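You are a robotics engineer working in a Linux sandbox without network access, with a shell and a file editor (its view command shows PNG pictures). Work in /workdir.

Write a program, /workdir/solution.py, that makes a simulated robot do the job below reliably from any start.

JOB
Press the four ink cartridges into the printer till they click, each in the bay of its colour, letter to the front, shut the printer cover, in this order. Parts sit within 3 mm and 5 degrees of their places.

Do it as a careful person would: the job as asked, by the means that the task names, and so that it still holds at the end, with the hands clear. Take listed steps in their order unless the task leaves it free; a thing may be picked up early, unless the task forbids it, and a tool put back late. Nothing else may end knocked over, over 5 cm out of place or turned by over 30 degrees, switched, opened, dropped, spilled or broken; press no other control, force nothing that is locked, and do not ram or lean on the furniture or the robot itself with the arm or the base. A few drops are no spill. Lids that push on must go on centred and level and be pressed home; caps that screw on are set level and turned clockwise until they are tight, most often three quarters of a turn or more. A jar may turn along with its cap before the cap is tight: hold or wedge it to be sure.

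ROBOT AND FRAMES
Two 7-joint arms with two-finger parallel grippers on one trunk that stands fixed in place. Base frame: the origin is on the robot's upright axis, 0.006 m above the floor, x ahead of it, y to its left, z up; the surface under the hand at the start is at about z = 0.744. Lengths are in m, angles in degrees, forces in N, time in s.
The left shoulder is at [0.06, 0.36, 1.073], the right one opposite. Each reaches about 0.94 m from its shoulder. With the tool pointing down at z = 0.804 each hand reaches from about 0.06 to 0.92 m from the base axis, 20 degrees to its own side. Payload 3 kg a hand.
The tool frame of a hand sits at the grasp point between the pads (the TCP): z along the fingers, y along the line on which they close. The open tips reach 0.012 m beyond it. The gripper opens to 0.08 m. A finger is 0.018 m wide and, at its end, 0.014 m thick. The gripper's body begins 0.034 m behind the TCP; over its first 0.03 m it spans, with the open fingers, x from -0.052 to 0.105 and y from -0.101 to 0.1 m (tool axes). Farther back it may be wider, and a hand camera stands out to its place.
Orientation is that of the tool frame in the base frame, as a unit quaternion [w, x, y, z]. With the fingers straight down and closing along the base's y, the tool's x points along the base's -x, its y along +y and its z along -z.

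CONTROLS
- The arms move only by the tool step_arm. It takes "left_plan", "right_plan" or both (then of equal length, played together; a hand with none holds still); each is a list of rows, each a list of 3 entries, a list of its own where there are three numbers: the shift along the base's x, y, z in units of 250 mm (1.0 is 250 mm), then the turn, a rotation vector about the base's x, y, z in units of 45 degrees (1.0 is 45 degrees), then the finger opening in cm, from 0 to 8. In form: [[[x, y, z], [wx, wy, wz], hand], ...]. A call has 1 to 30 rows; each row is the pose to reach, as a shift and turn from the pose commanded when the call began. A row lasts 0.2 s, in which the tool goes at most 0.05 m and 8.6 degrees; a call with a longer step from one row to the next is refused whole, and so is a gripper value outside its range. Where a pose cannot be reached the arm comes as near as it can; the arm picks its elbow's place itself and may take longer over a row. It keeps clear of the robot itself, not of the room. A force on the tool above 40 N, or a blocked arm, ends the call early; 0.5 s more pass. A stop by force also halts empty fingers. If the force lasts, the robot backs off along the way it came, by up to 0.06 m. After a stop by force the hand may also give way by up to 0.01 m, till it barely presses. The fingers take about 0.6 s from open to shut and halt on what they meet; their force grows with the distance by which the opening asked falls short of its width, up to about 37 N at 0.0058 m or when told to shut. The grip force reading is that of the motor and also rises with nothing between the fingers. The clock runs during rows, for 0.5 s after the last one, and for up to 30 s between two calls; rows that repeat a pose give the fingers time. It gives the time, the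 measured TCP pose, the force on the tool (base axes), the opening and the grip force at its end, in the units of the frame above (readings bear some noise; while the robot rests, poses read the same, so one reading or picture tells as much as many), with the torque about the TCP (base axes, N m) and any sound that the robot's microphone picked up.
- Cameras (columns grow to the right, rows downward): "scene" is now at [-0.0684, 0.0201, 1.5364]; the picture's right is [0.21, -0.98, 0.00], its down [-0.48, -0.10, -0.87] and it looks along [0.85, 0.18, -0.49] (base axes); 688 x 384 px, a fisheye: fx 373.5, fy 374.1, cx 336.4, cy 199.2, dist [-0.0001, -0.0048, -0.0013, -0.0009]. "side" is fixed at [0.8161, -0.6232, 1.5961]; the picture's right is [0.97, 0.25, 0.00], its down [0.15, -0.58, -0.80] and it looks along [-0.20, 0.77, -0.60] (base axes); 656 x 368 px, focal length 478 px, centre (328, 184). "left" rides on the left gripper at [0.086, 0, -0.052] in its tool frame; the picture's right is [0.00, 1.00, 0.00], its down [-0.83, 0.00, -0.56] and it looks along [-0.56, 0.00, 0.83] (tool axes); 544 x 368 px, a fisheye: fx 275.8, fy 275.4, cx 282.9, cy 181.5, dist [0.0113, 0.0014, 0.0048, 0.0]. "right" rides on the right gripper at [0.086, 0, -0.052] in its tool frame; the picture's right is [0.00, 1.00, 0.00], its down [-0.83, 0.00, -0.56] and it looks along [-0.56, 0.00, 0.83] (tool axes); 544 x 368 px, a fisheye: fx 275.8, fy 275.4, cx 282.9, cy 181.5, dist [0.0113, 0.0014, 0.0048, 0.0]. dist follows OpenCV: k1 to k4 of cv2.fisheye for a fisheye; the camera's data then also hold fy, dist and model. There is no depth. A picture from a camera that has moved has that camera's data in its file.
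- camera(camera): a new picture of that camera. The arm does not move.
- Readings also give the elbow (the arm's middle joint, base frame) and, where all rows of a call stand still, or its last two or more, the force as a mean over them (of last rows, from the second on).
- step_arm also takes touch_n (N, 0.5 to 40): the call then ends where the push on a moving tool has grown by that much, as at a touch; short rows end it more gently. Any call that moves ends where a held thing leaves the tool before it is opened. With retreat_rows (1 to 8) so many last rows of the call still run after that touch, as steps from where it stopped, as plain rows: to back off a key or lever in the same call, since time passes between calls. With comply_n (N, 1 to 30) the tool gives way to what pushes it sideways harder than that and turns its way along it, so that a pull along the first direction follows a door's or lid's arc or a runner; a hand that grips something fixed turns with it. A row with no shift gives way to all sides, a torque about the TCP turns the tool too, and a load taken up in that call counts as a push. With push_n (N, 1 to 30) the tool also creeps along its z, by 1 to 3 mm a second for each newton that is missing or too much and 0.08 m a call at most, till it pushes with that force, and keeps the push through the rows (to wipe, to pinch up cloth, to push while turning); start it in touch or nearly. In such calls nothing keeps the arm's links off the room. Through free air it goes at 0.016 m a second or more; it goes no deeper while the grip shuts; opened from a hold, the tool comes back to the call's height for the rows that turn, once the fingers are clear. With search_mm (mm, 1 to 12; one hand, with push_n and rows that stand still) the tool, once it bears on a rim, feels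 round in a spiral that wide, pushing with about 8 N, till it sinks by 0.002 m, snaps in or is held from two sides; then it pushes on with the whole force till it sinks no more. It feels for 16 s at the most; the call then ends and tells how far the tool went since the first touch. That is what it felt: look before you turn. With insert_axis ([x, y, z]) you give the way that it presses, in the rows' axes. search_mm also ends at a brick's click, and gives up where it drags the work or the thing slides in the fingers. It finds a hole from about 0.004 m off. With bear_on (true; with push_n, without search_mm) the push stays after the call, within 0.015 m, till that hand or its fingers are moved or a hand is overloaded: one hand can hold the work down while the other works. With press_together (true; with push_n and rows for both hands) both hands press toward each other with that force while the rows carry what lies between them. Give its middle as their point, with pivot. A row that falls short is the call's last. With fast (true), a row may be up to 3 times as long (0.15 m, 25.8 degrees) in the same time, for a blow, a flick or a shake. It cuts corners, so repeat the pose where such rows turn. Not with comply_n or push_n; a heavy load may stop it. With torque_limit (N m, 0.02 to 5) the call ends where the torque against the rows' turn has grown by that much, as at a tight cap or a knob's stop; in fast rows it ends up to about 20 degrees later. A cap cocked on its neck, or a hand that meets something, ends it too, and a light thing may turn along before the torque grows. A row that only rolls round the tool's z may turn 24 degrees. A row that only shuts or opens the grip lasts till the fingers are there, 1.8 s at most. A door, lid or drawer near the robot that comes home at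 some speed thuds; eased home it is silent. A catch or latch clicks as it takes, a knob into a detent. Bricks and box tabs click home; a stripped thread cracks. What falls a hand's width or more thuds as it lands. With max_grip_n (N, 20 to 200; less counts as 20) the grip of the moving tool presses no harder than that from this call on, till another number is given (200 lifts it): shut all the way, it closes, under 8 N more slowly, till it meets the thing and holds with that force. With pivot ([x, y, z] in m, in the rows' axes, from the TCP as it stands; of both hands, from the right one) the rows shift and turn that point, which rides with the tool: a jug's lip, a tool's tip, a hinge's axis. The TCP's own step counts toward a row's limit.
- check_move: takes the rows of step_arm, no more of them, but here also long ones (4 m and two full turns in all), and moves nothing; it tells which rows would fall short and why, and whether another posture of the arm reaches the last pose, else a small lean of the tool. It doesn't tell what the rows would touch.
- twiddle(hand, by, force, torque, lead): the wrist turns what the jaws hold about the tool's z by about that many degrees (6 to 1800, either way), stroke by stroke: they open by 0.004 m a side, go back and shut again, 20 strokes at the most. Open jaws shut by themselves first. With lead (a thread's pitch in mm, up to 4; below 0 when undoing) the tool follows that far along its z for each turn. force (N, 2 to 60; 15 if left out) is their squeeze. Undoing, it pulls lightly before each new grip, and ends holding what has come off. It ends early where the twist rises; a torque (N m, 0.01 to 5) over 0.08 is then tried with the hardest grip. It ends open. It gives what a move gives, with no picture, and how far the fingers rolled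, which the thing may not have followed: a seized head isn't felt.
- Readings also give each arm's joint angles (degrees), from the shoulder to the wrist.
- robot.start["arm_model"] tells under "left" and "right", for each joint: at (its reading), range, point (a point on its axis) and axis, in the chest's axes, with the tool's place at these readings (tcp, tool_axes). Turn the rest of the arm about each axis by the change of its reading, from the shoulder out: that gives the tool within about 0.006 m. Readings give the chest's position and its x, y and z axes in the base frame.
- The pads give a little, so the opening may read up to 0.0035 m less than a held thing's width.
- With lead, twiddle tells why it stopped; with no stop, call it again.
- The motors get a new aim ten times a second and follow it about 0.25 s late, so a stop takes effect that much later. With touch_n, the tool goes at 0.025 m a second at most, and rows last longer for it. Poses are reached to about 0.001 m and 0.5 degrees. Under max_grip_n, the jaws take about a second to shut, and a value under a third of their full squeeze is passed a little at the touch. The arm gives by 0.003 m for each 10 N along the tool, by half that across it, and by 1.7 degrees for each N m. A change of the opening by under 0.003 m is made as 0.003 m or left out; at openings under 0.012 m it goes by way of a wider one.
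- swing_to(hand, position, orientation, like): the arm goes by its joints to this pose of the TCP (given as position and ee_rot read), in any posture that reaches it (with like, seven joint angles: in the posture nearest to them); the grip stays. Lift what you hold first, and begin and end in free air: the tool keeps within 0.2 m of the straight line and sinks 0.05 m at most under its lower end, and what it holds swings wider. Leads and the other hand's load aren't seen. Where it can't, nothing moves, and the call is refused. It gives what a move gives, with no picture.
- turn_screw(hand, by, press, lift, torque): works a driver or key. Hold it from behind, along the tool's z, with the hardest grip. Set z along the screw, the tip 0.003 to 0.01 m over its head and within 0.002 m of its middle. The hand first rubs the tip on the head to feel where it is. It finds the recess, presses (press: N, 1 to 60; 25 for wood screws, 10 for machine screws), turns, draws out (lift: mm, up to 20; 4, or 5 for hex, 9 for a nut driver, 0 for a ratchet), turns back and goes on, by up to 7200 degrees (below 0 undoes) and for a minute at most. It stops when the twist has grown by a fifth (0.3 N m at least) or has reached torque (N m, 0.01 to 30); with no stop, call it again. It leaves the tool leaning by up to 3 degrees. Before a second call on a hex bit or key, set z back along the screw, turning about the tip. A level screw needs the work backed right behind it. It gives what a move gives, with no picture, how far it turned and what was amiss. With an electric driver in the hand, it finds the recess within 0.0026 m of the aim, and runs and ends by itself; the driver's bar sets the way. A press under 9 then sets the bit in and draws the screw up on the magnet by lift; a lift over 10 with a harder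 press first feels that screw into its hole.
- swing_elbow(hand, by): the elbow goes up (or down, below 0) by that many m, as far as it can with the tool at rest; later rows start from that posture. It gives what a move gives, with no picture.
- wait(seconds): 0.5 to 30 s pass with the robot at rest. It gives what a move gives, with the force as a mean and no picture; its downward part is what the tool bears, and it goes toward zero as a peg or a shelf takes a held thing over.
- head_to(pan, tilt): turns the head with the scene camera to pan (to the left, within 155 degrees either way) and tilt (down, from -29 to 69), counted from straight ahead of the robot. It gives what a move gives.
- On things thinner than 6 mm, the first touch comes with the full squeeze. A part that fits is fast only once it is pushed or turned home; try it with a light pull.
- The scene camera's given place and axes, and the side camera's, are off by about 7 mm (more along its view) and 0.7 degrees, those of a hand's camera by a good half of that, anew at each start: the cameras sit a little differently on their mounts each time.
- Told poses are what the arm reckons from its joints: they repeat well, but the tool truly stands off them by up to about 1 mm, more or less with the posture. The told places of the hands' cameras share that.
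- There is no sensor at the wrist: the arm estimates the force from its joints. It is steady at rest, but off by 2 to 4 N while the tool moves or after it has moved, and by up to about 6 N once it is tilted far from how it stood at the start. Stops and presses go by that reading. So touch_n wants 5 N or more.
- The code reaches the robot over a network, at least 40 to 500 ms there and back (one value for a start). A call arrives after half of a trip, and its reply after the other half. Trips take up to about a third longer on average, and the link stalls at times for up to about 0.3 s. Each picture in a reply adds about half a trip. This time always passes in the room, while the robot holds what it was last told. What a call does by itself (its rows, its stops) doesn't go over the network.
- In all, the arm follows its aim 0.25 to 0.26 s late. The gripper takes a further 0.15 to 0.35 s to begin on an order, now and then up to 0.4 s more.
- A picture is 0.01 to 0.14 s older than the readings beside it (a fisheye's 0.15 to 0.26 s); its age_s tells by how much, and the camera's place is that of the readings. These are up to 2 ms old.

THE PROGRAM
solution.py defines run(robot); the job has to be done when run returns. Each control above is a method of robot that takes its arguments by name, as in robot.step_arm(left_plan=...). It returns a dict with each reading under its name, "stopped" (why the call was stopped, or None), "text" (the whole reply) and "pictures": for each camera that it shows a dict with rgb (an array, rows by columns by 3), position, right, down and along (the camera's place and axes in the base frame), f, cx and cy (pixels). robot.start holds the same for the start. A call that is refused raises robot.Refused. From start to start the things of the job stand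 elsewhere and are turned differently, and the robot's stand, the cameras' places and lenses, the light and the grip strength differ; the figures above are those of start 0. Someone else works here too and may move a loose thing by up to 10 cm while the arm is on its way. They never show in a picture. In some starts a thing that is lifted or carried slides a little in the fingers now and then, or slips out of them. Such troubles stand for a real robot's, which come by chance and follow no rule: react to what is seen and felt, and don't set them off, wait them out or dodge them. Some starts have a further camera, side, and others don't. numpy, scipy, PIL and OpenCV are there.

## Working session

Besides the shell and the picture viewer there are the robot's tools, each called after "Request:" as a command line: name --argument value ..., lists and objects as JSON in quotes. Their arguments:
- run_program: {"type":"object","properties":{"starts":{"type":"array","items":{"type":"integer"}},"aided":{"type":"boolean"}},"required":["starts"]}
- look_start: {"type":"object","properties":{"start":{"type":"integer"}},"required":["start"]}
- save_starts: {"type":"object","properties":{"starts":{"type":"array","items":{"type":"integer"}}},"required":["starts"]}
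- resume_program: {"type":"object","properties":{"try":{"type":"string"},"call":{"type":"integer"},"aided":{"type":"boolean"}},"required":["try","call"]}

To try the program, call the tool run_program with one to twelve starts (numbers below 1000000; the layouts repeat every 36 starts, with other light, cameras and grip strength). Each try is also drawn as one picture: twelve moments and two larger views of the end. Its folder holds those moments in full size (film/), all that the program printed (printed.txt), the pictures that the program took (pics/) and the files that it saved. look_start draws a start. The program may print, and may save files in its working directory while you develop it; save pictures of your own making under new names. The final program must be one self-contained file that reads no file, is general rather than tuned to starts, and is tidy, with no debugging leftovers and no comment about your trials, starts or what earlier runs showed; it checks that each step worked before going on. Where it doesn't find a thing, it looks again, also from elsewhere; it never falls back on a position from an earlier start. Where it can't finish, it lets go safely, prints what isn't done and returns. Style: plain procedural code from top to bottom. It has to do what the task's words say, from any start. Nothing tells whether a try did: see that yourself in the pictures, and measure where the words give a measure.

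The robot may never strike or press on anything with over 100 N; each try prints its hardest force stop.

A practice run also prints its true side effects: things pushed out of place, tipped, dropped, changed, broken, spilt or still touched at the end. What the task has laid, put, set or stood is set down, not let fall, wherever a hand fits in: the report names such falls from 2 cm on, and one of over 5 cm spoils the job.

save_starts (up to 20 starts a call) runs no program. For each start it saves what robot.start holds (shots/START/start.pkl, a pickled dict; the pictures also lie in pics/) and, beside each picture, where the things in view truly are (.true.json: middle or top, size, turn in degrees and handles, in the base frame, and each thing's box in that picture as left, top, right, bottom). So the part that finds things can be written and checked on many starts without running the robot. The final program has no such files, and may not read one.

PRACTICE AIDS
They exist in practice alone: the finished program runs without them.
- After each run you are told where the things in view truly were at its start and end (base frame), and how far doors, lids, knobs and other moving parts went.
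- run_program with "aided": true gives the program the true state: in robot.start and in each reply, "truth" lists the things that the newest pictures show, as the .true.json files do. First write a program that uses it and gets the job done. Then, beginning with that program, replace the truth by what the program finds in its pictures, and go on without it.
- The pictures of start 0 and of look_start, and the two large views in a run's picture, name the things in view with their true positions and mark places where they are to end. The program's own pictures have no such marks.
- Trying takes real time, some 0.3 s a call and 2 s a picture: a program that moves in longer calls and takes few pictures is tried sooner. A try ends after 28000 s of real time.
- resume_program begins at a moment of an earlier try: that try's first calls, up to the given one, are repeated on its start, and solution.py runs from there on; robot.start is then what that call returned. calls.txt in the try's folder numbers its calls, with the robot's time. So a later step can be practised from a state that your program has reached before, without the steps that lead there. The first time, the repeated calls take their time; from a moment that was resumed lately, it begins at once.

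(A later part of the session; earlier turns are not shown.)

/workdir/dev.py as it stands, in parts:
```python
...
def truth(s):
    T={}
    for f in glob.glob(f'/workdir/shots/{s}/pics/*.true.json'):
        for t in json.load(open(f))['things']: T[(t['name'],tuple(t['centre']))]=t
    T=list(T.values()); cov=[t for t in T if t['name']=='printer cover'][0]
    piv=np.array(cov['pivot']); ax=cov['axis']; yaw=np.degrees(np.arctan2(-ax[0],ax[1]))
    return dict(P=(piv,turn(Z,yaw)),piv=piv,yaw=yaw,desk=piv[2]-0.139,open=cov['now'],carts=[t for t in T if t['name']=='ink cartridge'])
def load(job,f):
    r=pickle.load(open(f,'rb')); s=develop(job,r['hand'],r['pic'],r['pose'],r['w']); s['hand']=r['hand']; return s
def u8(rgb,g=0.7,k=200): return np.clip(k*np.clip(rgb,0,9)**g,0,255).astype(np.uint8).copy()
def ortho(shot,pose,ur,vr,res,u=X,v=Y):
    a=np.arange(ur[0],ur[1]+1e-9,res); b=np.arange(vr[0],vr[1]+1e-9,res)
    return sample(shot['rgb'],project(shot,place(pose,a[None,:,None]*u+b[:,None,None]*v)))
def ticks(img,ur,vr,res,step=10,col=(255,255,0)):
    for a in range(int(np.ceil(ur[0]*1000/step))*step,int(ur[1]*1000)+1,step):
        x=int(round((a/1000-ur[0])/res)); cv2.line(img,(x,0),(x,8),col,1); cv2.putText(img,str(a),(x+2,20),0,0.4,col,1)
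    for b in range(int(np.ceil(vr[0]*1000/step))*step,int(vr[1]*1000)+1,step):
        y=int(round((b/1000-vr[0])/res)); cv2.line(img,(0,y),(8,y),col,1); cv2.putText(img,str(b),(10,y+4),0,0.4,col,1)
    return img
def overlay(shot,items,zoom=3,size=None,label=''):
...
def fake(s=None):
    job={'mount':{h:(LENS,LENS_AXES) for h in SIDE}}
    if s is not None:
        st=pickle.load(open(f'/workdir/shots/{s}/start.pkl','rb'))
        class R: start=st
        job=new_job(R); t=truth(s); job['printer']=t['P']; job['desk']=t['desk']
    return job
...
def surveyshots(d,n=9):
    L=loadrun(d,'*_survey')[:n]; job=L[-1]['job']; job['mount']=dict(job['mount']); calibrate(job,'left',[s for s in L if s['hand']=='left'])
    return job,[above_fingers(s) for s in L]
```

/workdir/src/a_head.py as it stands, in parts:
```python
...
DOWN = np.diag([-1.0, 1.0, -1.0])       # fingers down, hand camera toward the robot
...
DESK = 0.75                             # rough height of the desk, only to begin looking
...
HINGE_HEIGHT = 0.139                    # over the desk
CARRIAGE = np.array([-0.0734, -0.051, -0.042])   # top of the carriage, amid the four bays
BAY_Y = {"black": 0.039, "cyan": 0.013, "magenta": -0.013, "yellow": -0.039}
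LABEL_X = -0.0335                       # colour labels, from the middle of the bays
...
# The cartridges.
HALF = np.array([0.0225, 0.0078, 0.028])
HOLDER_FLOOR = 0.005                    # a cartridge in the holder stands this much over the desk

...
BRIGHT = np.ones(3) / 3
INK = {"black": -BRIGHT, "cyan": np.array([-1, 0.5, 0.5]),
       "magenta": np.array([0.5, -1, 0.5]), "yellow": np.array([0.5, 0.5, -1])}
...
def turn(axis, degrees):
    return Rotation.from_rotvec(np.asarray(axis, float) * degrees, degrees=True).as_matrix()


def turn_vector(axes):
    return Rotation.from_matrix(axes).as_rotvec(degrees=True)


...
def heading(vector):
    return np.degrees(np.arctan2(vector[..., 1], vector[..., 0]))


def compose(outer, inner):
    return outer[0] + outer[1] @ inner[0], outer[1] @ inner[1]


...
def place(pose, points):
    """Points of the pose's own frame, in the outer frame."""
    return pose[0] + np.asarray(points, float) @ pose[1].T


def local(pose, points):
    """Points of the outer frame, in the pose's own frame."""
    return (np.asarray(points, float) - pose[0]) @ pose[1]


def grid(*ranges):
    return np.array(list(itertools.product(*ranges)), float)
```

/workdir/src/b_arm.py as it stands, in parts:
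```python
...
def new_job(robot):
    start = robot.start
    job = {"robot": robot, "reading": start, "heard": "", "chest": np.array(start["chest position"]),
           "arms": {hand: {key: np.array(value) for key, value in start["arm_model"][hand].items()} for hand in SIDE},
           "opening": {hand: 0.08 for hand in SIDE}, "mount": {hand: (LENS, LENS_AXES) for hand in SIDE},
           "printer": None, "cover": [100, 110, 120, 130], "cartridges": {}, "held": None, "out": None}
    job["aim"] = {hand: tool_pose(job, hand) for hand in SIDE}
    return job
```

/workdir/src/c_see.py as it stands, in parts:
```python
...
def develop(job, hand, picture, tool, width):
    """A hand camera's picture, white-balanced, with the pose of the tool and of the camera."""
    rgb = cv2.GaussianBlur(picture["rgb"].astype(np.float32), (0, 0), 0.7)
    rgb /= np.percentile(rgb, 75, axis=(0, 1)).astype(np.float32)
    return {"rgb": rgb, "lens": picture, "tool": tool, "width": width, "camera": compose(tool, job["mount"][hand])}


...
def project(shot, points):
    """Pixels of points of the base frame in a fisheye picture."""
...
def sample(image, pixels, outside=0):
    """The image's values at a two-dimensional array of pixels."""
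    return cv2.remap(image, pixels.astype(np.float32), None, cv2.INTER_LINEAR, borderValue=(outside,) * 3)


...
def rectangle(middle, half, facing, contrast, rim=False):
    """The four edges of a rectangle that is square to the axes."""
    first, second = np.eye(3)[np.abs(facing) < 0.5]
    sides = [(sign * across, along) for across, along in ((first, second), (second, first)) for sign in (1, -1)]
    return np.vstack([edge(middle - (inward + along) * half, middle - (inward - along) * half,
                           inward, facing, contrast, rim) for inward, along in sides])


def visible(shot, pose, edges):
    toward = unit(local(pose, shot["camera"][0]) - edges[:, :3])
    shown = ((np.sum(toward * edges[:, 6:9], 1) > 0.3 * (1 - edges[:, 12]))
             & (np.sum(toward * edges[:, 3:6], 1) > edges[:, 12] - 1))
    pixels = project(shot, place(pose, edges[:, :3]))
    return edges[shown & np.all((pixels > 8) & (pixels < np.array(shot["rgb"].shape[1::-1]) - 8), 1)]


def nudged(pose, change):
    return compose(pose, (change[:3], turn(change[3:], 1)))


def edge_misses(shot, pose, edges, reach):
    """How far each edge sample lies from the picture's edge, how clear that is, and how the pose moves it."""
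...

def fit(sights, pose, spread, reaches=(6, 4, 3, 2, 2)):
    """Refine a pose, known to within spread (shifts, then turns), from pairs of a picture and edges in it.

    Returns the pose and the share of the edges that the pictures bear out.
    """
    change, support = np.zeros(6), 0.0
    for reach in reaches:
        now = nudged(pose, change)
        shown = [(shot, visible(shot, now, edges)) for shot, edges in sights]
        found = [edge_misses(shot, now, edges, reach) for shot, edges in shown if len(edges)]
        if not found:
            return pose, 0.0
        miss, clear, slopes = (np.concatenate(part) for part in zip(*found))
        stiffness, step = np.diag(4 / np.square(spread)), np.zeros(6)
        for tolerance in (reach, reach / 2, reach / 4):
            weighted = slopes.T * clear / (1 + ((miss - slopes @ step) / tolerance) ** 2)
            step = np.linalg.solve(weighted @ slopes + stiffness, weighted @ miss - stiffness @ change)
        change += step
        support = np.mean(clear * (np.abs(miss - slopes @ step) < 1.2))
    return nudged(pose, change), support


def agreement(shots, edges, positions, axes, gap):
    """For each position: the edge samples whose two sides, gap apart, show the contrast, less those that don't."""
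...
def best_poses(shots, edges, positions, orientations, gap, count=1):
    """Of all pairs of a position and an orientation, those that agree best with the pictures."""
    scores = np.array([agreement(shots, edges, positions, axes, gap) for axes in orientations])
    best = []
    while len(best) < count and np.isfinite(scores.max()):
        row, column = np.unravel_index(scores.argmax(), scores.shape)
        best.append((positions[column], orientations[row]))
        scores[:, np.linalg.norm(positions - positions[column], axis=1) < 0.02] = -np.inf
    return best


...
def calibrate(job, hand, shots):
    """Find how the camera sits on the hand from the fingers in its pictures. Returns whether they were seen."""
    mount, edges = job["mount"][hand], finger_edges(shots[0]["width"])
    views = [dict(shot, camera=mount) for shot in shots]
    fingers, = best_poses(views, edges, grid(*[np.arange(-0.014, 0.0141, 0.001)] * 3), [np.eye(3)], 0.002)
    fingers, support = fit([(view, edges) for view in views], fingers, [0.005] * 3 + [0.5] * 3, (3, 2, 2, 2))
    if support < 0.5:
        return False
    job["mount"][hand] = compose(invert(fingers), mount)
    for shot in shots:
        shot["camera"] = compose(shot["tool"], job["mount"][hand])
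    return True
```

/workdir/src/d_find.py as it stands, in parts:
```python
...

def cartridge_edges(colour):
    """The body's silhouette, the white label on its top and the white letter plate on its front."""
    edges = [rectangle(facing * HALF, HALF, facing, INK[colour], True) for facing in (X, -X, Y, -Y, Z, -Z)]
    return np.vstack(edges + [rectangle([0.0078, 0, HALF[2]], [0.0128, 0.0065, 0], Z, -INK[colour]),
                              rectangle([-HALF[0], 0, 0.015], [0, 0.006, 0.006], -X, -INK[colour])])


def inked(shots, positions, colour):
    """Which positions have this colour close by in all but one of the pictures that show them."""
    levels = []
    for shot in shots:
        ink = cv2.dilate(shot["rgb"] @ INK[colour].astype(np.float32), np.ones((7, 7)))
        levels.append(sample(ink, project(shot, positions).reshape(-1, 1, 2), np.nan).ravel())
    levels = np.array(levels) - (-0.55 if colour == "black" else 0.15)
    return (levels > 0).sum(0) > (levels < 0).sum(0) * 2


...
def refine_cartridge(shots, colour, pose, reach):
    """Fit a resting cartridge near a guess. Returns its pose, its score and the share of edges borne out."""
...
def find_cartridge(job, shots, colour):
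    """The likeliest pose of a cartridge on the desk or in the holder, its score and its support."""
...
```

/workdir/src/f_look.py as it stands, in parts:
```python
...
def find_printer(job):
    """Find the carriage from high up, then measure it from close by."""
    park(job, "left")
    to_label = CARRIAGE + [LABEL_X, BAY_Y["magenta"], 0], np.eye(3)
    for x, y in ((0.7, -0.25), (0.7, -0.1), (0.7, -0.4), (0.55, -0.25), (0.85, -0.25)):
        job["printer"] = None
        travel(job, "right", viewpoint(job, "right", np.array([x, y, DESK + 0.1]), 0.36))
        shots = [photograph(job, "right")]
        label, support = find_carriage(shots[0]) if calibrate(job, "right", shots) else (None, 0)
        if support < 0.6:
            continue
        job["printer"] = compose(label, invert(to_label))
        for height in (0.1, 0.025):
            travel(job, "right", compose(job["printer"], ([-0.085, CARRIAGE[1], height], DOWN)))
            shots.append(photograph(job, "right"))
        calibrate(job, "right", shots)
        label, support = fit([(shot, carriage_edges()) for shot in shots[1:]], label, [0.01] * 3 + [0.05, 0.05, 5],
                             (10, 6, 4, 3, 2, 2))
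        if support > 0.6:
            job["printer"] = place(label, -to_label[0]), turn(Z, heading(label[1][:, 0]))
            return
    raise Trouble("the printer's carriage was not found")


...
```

```bash
cd /workdir && cat > t8.py <<'EOF'
from dev import *
F={**pickle.load(open('v/founda.pkl','rb')),**pickle.load(open('v/foundb.pkl','rb'))}
out={}
for s in map(int,sys.argv[2:]):
    t=truth(s); job,shots=surveyshots(f'runs/008_start{s}'); c='black'
    tc=max(t['carts'],key=lambda k:min(np.linalg.norm(k['centre']-F[s,o][0]) for o in INK if o!=c))
    _,found=find_cartridge(job,shots,c); E=cartridge_edges(c); rim=E[:,12]>0
    out[s]=(tc,found)
    if tc['tilt']==0:
        p=(np.array(tc['centre']),turn(Z,tc['yaw']+90)); p=nudged(p,np.r_[-.002,0,0,0,0,0]); found=found+[refine_cartridge(shots,c,p,0.003)]
    line=[]
    for p,sc,sup in found:
        ok=np.linalg.norm(p[0]-tc['centre'])<0.006
        line.append(('*' if ok else '')+'nwu'[np.abs(p[1][2]).argmax()]+('-' if p[1][2,2]<-.5 else '')+f"{agreement(shots,E[rim],p[0][None],p[1],.004)[0]:.0f}/{agreement(shots,E[~rim],p[0][None],p[1],.003)[0]:.0f}/{sup*100:.0f}")
    print(s,*line)
EOF
export OMP_NUM_THREADS=1; python t8.py a 5 7 9 13 14 16 > v/l1.txt 2>&1 & python t8.py b 18 34 21 22 27 10 > v/l2.txt 2>&1; wait; cat v/l1.txt v/l2.txt
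cat > t9.py <<'EOF'
from dev import *
F={**pickle.load(open('v/founda.pkl','rb')),**pickle.load(open('v/foundb.pkl','rb'))}
ims=[]
job=fake(0); Rr=[load(job,f'runs/005_start0/p{k}.pkl') if 0 else None for k in range(2)]
B=pickle.load(open('ba5.pkl','rb')); job['mount']['right']=B[0][0]
for c,n in (('black','K0'),('yellow','Y0'),('black','K1'),('yellow','Y1')):
    r=pickle.load(open(f'runs/006_start0/{n}.pkl','rb')); sh=develop(job,'right',r['pic'],r['pose'],r['w']); E=cartridge_edges(c)
    p=compose(sh['tool'],([0,0,0.028+(0.03 if n[1]=='0' else 0)],DOWN))
    q,sup=fit([(sh,E)],p,[.004,.003,.004,.3,.3,2],(6,4,3,2,2)); print(c,n,local(p,q[0])*1000,turn_vector(p[1].T@q[1]),sup)
    ims.append(np.vstack([ticks(u8(ortho(sh,nudged(q,np.r_[0,0,.028,0,0,0]),(-.012,.012),(-.027,.027),0.0001,Y,X),.6,230),(-.012,.012),(-.027,.027),.0001,5),
      ticks(u8(ortho(sh,nudged(q,np.r_[-.0225,0,0,0,0,0]),(-.012,.012),(-.032,.032),0.0001,Y,Z),.6,230),(-.012,.012),(-.032,.032),.0001,5)]))
    ims.append(overlay(sh,[(q,E)],5,(300,ims[-1].shape[0])))
cv2.imwrite('v/a.png',np.hstack(ims)[:,:,::-1])
EOF
python t9.py
```

```text
5 u-65/0/32 u-19/0/17 u17/-0/19 w46/0/33 w34/0/27 w40/0/26 n86/0/57 n54/0/36 n56/0/33 *u-49/52/42
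7 u46/-0/44 u24/6/42 u-45/0/35 w31/0/33 w32/0/36 w40/0/40 n66/0/60 n44/0/37 n30/0/34 *u-43/54/47
9 u-57/0/26 u-46/0/28 u19/1/22 *w84/-1/73 w40/0/31 w39/0/33 n84/0/39 n40/5/32 n52/0/35
13 u-42/0/39 u46/-2/44 u15/3/27 *w109/4/81 w40/0/36 w38/0/45 n58/0/52 n47/0/46 n40/0/40
14 u-51/0/35 u31/-0/38 u21/-1/37 w57/0/41 w30/3/30 w37/0/35 n53/0/50 n60/0/40 n53/0/41 *u-33/51/49
16 u-44/0/30 u-35/0/40 u21/-1/37 *w88/0/87 w31/0/39 w29/2/31 n47/0/46 n47/0/56 n41/0/36
18 u-53/0/36 u-26/0/31 u20/3/37 *w95/0/81 w39/0/46 w21/1/27 n61/0/51 n21/0/33 n57/0/48
34 u-58/0/40 u-30/0/35 u-39/0/31 w50/7/47 w44/0/49 w27/0/25 n75/0/54 n52/0/36 n48/0/32 *u-6/53/52
21 *u-6/53/54 u21/1/39 u-28/0/30 w29/0/27 w29/0/35 w16/0/36 n51/0/54 n32/0/42 n24/0/25 *u-5/53/54
22 u-38/0/38 u21/3/42 u-34/0/38 w39/0/37 w44/0/61 w31/2/34 n41/0/48 n38/0/42 n50/0/39 *u-32/53/49
27 *u54/45/81 u45/2/45 u20/4/36 w50/0/42 w34/0/32 w26/0/25 n54/0/51 n36/0/49 n37/0/43 *u53/45/81
10 u-26/0/30 u-40/0/39 *u3/36/54 w26/0/36 w26/0/22 w23/0/25 n48/0/54 n33/0/44 n40/0/35 *u3/36/53Traceback (most recent call last):
  File "/workdir/t9.py", line 7, in <module>
    r=pickle.load(open(f'runs/006_start0/{n}.pkl','rb')); sh=develop(job,'right',r['pic'],r['pose'],r['w']); E=cartridge_edges(c)
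                                                                                                    ~^^^^^
KeyError: 'w'
```

View /workdir/v/a.png

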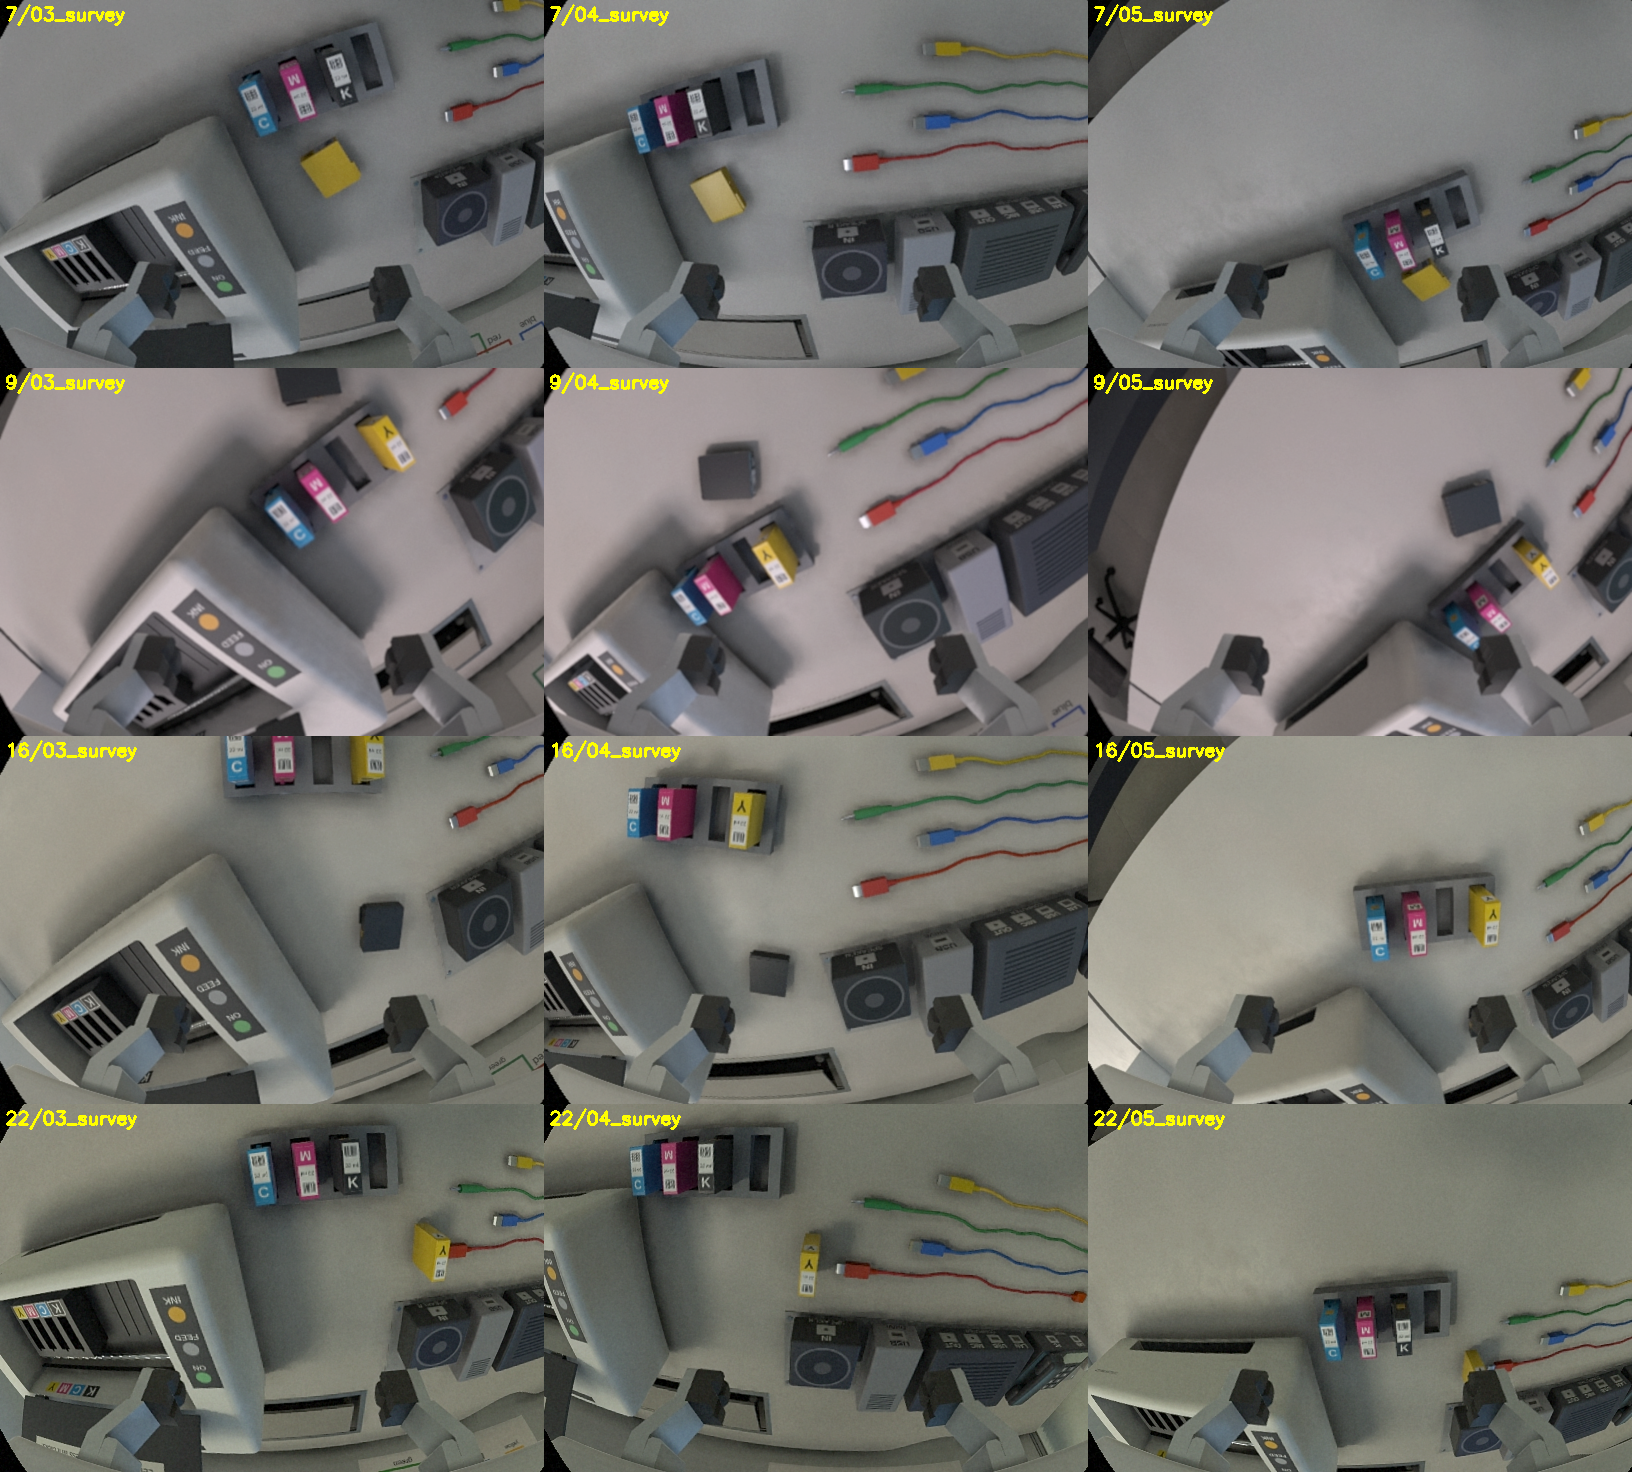

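```bash
cd /workdir && python - <<'EOF'
import pickle
r=pickle.load(open('runs/006_start0/K0.pkl','rb')); print(r.keys())
p='/workdir/src/d_find.py'; s=open(p).read()
a=s.index('def cartridge_edges('); b=s.index('def inked(')
s=s[:a]+'''def cartridge_edges(colour):
    """The body's silhouette, the white letter plate on its front and, counting thrice, the white label on its top."""
    rims = np.vstack([rectangle(facing * HALF, HALF, facing, INK[colour], True) for facing in (X, -X, Y, -Y, Z, -Z)])
    beside_label = (rims[:, 2] > HALF[2] - 0.003) & (rims[:, 0] > -0.007)
    plate = rectangle([-HALF[0], 0, 0.015], [0, 0.006, 0.006], -X, -INK[colour])
    label = rectangle([0.0078, 0, HALF[2]], [0.0128, 0.0065, 0], Z, -INK[colour])
    return np.vstack([rims[~beside_label], plate, label, label, label])


'''+s[b:]
open(p,'w').write(s)
EOF
sed -i "s/r\['pose'\],r\['w'\]/r['pose'],0.02/" t9.py && python t9.py
```

```text
dict_keys(['pic', 'truth', 'pose', 'read'])
black K0 [ 0.45  1.13 -0.77] [-0.01  0.04  0.91] 0.7666827722828397
yellow Y0 [-0.37 -0.56 -0.83] [-0.    0.08  0.38] 0.8284556589705477
black K1 [0.56 0.46 2.55] [ 0.15 -0.03 -0.3 ] 0.8213981650334102
yellow Y1 [0.29 0.32 2.28] [-0.14  0.06  0.7 ] 0.71102532377093
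```

View /workdir/v/a.png

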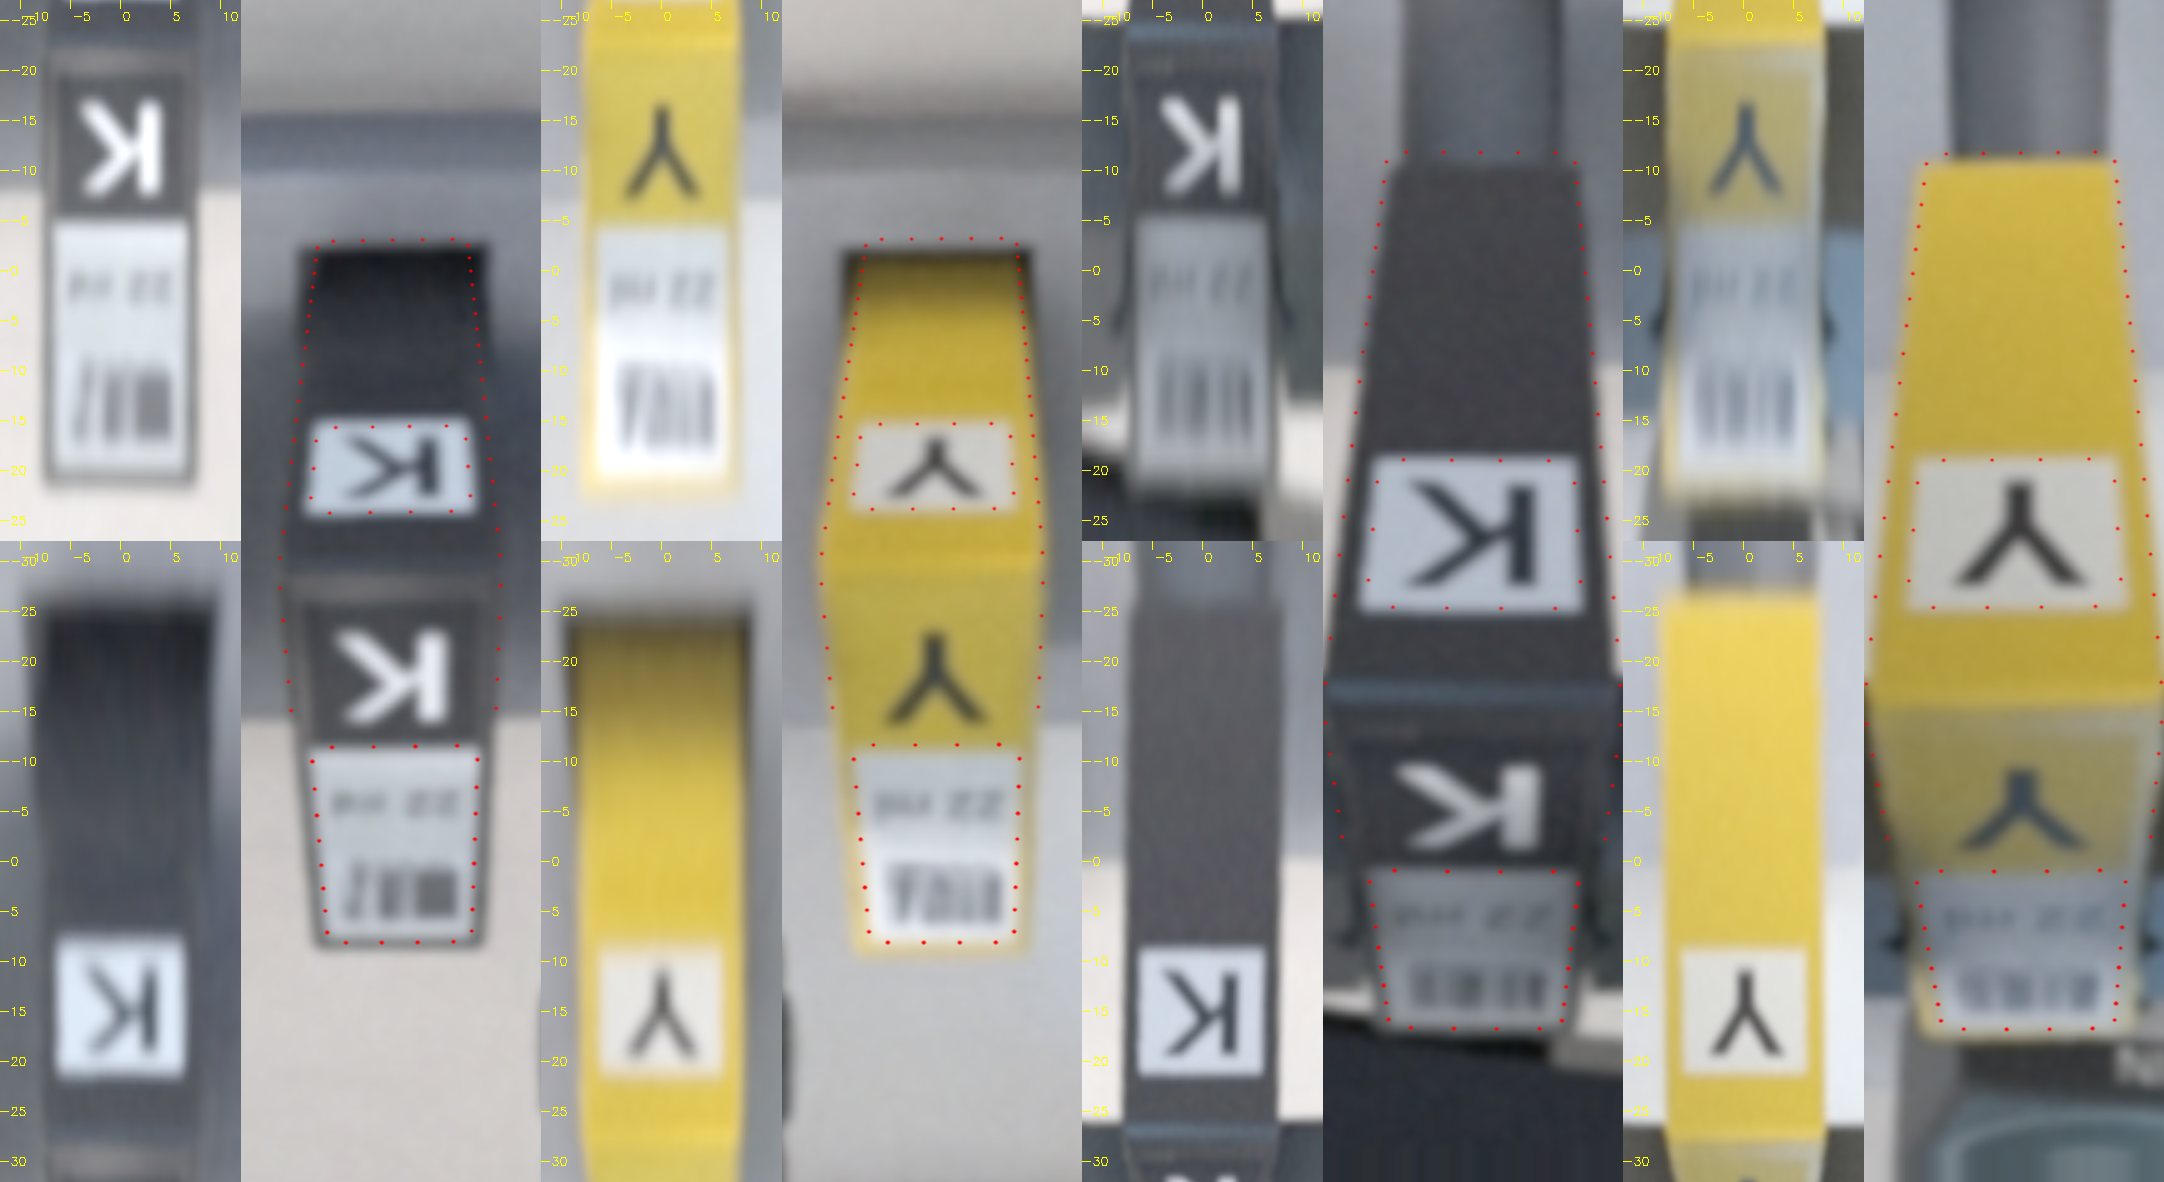

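```bash
cd /workdir && cat > src/d_find.py <<'EOF'


# ---------------------------------------------------------------- finding things in pictures

def inked(shots, positions, colour):
    """Which positions have this colour close by in most of the pictures that show them."""
    levels = []
    for shot in shots:
        ink = cv2.dilate(shot["rgb"] @ INK[colour].astype(np.float32), np.ones((7, 7)))
        levels.append(sample(ink, project(shot, positions)[None], np.nan)[0])
    levels = np.array(levels) - (-0.55 if colour == "black" else 0.15)
    return (levels > 0).sum(0) > (levels < 0).sum(0)


def turned(axes, axis, angles):
    return [turn(axis, angle) @ axes for angle in angles]


def carriage_edges():
    """The colour labels and the dark mouths of the bays, from the middle of the magenta label."""
    edges = []
    for colour, y in BAY_Y.items():
        label = (y - BAY_Y["magenta"]) * Y
        edges += [rectangle(label, [0.009, 0.011, 0], Z, BRIGHT),
                  rectangle(label, [0.0077, 0.0097, 0], Z, INK[colour]),
                  rectangle(label - LABEL_X * X, [0.023, 0.008, 0], Z, -2 * BRIGHT)]
    return np.vstack(edges)


def find_carriage(shot):
    """The pose of the magenta label on the carriage, and the share of the carriage's edges borne out."""
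    spots = grid(np.arange(0.45, 1.0, 0.004), np.arange(-0.65, 0.25, 0.004), [DESK + HINGE_HEIGHT + CARRIAGE[2]])
    edges = carriage_edges()
    guesses = best_poses([shot], edges[::2], spots[inked([shot], spots, "magenta")],
                         turned(np.eye(3), Z, range(-32, 33, 4)), 0.005, 3)
    fits = [fit([shot], edges, guess, [0.01] * 3 + [0.1, 0.1, 5], (3, 2, 2, 2)) for guess in guesses]
    return max(fits, key=lambda result: result[1], default=(None, 0.0))


def cartridge_edges(colour):
    """The body's silhouette, the white letter plate on its front and, counting thrice, the white label on its top."""
    rims = np.vstack([rectangle(facing * HALF, HALF, facing, INK[colour], True) for facing in (X, -X, Y, -Y, Z, -Z)])
    rims[:, 2] = np.maximum(rims[:, 2], CHAMFER - HALF[2])
    beside_label = (rims[:, 2] > HALF[2] - 0.003) & (rims[:, 0] > -0.007)
    plate = rectangle([-HALF[0], 0, 0.015], [0, 0.0064, 0.0064], -X, -INK[colour])
    label = rectangle([0.008, 0, HALF[2]], [0.0127, 0.0065, 0], Z, -INK[colour])
    return np.vstack([rims[~beside_label], plate, label, label, label])


def right_way_round(shots, colour, pose):
    """Of the four poses with the same silhouette, the one whose label and plate are where the pictures have them."""
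    flips = [pose[1]] + [pose[1] @ turn(axis, 180) for axis in (X, Y, Z)]
    edges = cartridge_edges(colour)
    return best_poses(shots, edges[edges[:, 12] == 0], pose[0][None], flips, 0.003)[0]


def half_height(axes):
    return np.abs(axes[2]) @ HALF


def refine_resting(shots, colour, pose, reach):
    """Fit a resting cartridge within reach of a guess. Returns its pose and the share of its edges borne out."""
    edges, steps = cartridge_edges(colour), np.linspace(-reach, reach, int(reach / 0.0007))
    guess, = best_poses(shots, edges, pose[0] + grid(steps, steps, [0]), turned(pose[1], Z, range(-12, 13, 4)), 0.003)
    upward = np.abs(pose[1][2])
    return fit(shots, edges, guess, np.r_[0.006 - 0.0055 * upward, 0.1 + 8 * upward], (3, 2, 2, 2))


def find_cartridge(job, shots, colour):
    """The likeliest pose of a cartridge, resting on any face on the desk or in the holder, or None."""
    spots = grid(np.arange(-0.46, 0.12, 0.005), np.arange(-0.36, 0.7, 0.005), [-HINGE_HEIGHT])
    spots = place(job["printer"], spots[(spots[:, 0] < -0.16) | (np.abs(spots[:, 1]) > 0.18)])
    for position in [pose[0] for pose in job["cartridges"].values()] + job["ruled out"][colour]:
        spots = spots[np.linalg.norm((spots - position)[:, :2], axis=1) > 0.022]
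    edges, found = cartridge_edges(colour), []
    for rest, trust in ((np.eye(3), 1), (turn(X, 90), 1), (turn(Y, 90), 0.5), (turn(X, 180), 0.5)):
        middles = spots + (half_height(rest) + HOLDER_FLOOR / 2 * (rest[2, 2] == 1)) * Z
        for guess in best_poses(shots, edges[::3], middles[inked(shots, middles, colour)],
                                turned(rest, Z, range(0, 360, 15)), 0.005, 2):
            pose, support = refine_resting(shots, colour, guess, 0.005)
            merit = trust * support * agreement(shots, edges, pose[0][None], pose[1], 0.003)[0]
            found.append((merit, right_way_round(shots, colour, pose)))
    merit, pose = max(found, key=lambda result: result[0], default=(0, None))
    return (pose if merit > 12 else None), found
EOF
python - <<'EOF'
p='/workdir/src/c_see.py'; s=open(p).read()
s=s.replace('''def fit(sights, pose, spread, reaches=(6, 4, 3, 2, 2)):
    """Refine a pose, known to within spread (shifts, then turns), from pairs of a picture and edges in it.
''','''def fit(shots, edges, pose, spread, reaches):
    """Refine a pose, known to within spread (shifts, then turns), seeking its edges within reaches of pixels.
''').replace('''        shown = [(shot, visible(shot, now, edges)) for shot, edges in sights]
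        found = [edge_misses(shot, now, edges, reach) for shot, edges in shown if len(edges)]
''','''        shown = [(shot, visible(shot, now, edges)) for shot in shots]
        found = [edge_misses(shot, now, part, reach) for shot, part in shown if len(part)]
''').replace("fit([(view, edges) for view in views], fingers,","fit(views, edges, fingers,")
s=s.replace("while len(best) < count and np.isfinite(scores.max()):","while len(best) < count and np.isfinite(scores).any():")
open(p,'w').write(s)
p='/workdir/src/f_look.py'; s=open(p).read()
s=s.replace('''fit([(shot, carriage_edges()) for shot in shots[1:]], label, [0.01] * 3 + [0.05, 0.05, 5],
                             (10, 6, 4, 3, 2, 2))''','''fit(shots[1:], carriage_edges(), label, [0.01] * 3 + [0.05, 0.05, 5], (8, 5, 3, 2, 2))''')
open(p,'w').write(s)
p='/workdir/src/a_head.py'; s=open(p).read()
s=s.replace("HALF = np.array([0.0225, 0.0078, 0.028])\n","HALF = np.array([0.0225, 0.0077, 0.028])\nCHAMFER = 0.0015                        # round the foot\n")
open(p,'w').write(s)
p='/workdir/src/b_arm.py'; s=open(p).read()
s=s.replace('''"held": None, "out": None}''','''"held": None, "out": None,\n           "ruled out": {colour: [] for colour in BAY_Y}, "shots": []}''')
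open(p,'w').write(s)
EOF
cat > t5.py <<'EOF'
from dev import *
ims=[]; out={}
for s in map(int,sys.argv[2:]):
    t=truth(s); job,shots=surveyshots(f'runs/008_start{s}'); job['ruled out']={c:[] for c in INK}; line=[]
    for c in list(INK)[::-1]:
        t0=time.time(); p,found=find_cartridge(job,shots,c)
        if p is None: line.append(c+' none'); continue
        job['cartridges'][c]=p; sc=max(f[0] for f in found)
        tc=min(t['carts'],key=lambda k:np.linalg.norm(k['centre']-p[0])); out[s,c]=p
        others=[f[0] for f in found if np.linalg.norm(f[1][0]-p[0])>0.025]; same=[f[0] for f in found if np.linalg.norm(f[1][0]-p[0])<0.025 and np.abs(np.abs(f[1][1][2])-np.abs(p[1][2])).max()>0.5]
        line.append(f"{c[0]} {'nwu'[np.abs(p[1][2]).argmax()]} {(local(p,tc['centre'])*1000).round(0).astype(int)} {(heading(p[1][:,0 if p[1][2,2]**2>.5 else 2])-90-tc['yaw']+180)%360-180:.0f} m{sc:.0f}/{max(others+[0]):.0f}/{max(same+[0]):.0f}")
    print(s,' | '.join(line),round(time.time()-t0))
pickle.dump(out,open(f'v/found{sys.argv[1]}.pkl','wb'))
EOF
export OMP_NUM_THREADS=1; python t5.py a 5 7 9 13 14 16 > v/l1.txt 2>&1 & python t5.py b 18 34 21 22 27 10 > v/l2.txt 2>&1; wait; cat v/l1.txt v/l2.txt
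```

```text
5 y w [1 0 2] 101 m70/1/3 | m u [2 0 2] 1 m37/1/0 | c u [ 2 -1  2] 1 m37/1/0 | b u [14  0  2] -179 m57/18/0 12
7 y w [ 2 -1  0] 78 m33/4/0 | m u [2 1 3] -1 m44/2/2 | c u [ 2 -1  3] -0 m36/1/0 | b u [ 2 -1  2] -0 m95/16/0 12
9 y u [2 2 2] -1 m122/2/2 | m u [2 2 2] 0 m24/1/1 | c u [ 2 -2  2] -1 m20/0/1 | b w [-1  0 -2] -102 m39/12/0 12
13 y u [1 1 2] -1 m144/3/7 | m u [1 1 2] 2 m49/1/4 | c u [ 2 -2  2] -1 m24/2/1 | b w [ 2  0 -2] 78 m58/20/2 10
14 y w [ 0 -1  1] -102 m74/2/6 | m u [2 2 1] 0 m30/1/1 | cyan none | b u [ 2 -1  1] -1 m92/9/0 12
16 y u [3 0 2] 1 m137/1/0 | m u [3 0 2] 0 m72/0/0 | c u [ 0 -1  2] 2 m56/1/0 | b w [-1  0  2] 78 m63/7/0 10
18 y u [2 0 1] -0 m102/2/5 | m u [ 3 -1  1] -1 m29/0/0 | cyan none | b w [ 0 -1  0] -101 m67/29/4 11
34 y w [ 2  1 -1] -87 m67/1/9 | m u [ 2 -1  2] 0 m32/0/0 | c u [1 0 2] 1 m22/2/0 | b u [2 1 1] 1 m127/19/0 11
21 y u [1 1 2] -1 m130/5/2 | m u [ 2  0 -2] -0 m27/1/5 | c u [ 3 -2  3] -1 m70/2/1 | b u [3 0 2] 0 m130/9/0 10
22 y u [ 4  1 -2] -2 m57/6/16 | m u [2 1 2] -1 m74/1/5 | c u [ 1 -2  2] -2 m57/0/0 | b u [ 1 -1  2] -0 m103/11/0 13
27 y u [2 1 2] -1 m132/3/0 | m u [2 1 2] 1 m70/0/2 | c u [ 2 -2  2] 0 m35/1/0 | b u [ 3  0 -1] -0 m163/17/0 10
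10 y u [ 0 -1  2] 0 m60/2/0 | m u [0 0 2] 2 m37/0/3 | c u [3 1 2] 1 m41/0/1 | b u [3 1 1] 0 m85/30/0 9
```

```bash
cd /workdir && python - <<'EOF'
p='/workdir/src/d_find.py'; s=open(p).read()
s=s.replace('''    plate = rectangle([-HALF[0], 0, 0.015], [0, 0.0064, 0.0064], -X, -INK[colour])
    label = rectangle([0.008, 0, HALF[2]], [0.0127, 0.0065, 0], Z, -INK[colour])
''','''    paper = np.maximum(-INK[colour], -0.2)
    plate = rectangle([-HALF[0], 0, 0.015], [0, 0.0064, 0.0064], -X, paper)
    label = rectangle([0.008, 0, HALF[2]], [0.0127, 0.0065, 0], Z, paper)
''').replace("turned(rest, Z, range(0, 360, 15)), 0.005, 2)","turned(rest, Z, range(0, 360, 15)), 0.005, 4)")
open(p,'w').write(s)
p='/workdir/src/c_see.py'; s=open(p).read()
s=s.replace("positions[column], axis=1) < 0.02]","positions[column], axis=1) < 0.011]")
open(p,'w').write(s)
EOF
sed -i 's/and np.abs(np.abs(f\[1\]\[1\]\[2\])-np.abs(p\[1\]\[2\])).max()>0.5\]/and np.linalg.norm(f[1][0]-p[0])>0.006]/' t5.py
export OMP_NUM_THREADS=1; python t5.py a 5 7 9 13 14 16 > v/l1.txt 2>&1 & python t5.py b 18 34 21 22 27 10 > v/l2.txt 2>&1; wait; cat v/l1.txt v/l2.txt
```

```text
5 y w [1 0 2] 101 m69/1/21 | m u [2 0 2] 1 m123/1/46 | c u [ 2 -1  2] 0 m131/3/52 | b u [2 0 2] 1 m86/21/57 12
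7 y w [2 1 0] -103 m62/6/2 | m u [2 1 2] -0 m120/2/43 | c u [ 2 -1  3] -1 m109/1/36 | b u [ 2 -1  2] -0 m95/16/64 11
9 y u [2 2 2] -1 m148/2/54 | m u [2 2 2] 1 m81/1/40 | c u [ 1 -2  2] -0 m66/2/18 | b w [-1  0 -2] -102 m39/12/0 11
13 y u [1 1 2] -1 m163/3/42 | m u [15 -2  2] -179 m38/20/35 | c u [ 2 -2  2] -1 m71/2/30 | b w [ 2  0 -2] 78 m58/20/2 10
14 y w [ 0 -1  1] -102 m74/2/10 | m u [2 1 1] 0 m74/1/31 | c u [ 2 -2  1] -1 m91/2/27 | b u [ 2 -1  1] -1 m92/12/82 12
16 y u [3 0 2] 1 m164/1/58 | m u [3 1 2] 0 m148/0/60 | c u [ 0 -1  2] 1 m131/2/56 | b w [-1  0  2] 78 m63/11/2 10
18 y u [2 0 1] -0 m142/3/37 | m u [3 0 1] -1 m98/0/36 | c u [1 0 1] 0 m116/1/48 | b w [ 0 -1  0] -101 m67/27/4 10
34 y w [-2 -1 -1] -87 m68/1/9 | m u [ 2 -1  2] 1 m126/0/44 | c u [1 0 2] 0 m62/8/23 | b u [2 1 1] 1 m129/33/67 11
21 y u [1 1 2] -1 m173/6/64 | m u [ 2  0 -2] 0 m59/2/8 | c u [ 3 -1  2] -1 m114/2/33 | b u [3 0 2] 0 m130/25/70 10
22 y u [ 4  0 -2] -1 m114/6/39 | m u [2 0 2] -1 m192/2/77 | c u [ 1 -1  2] -1 m131/0/53 | b u [ 1 -1  2] -0 m103/11/80 12
27 y u [2 1 2] -1 m163/5/77 | m u [2 1 2] 1 m159/1/62 | c u [ 2 -2  2] -1 m103/1/37 | b u [ 3  0 -1] -0 m163/17/37 10
10 y u [ 0 -1  1] -0 m95/6/39 | m u [0 0 1] 1 m86/3/26 | c u [2 1 1] 0 m95/3/34 | b u [3 1 1] 0 m85/30/36 9
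```

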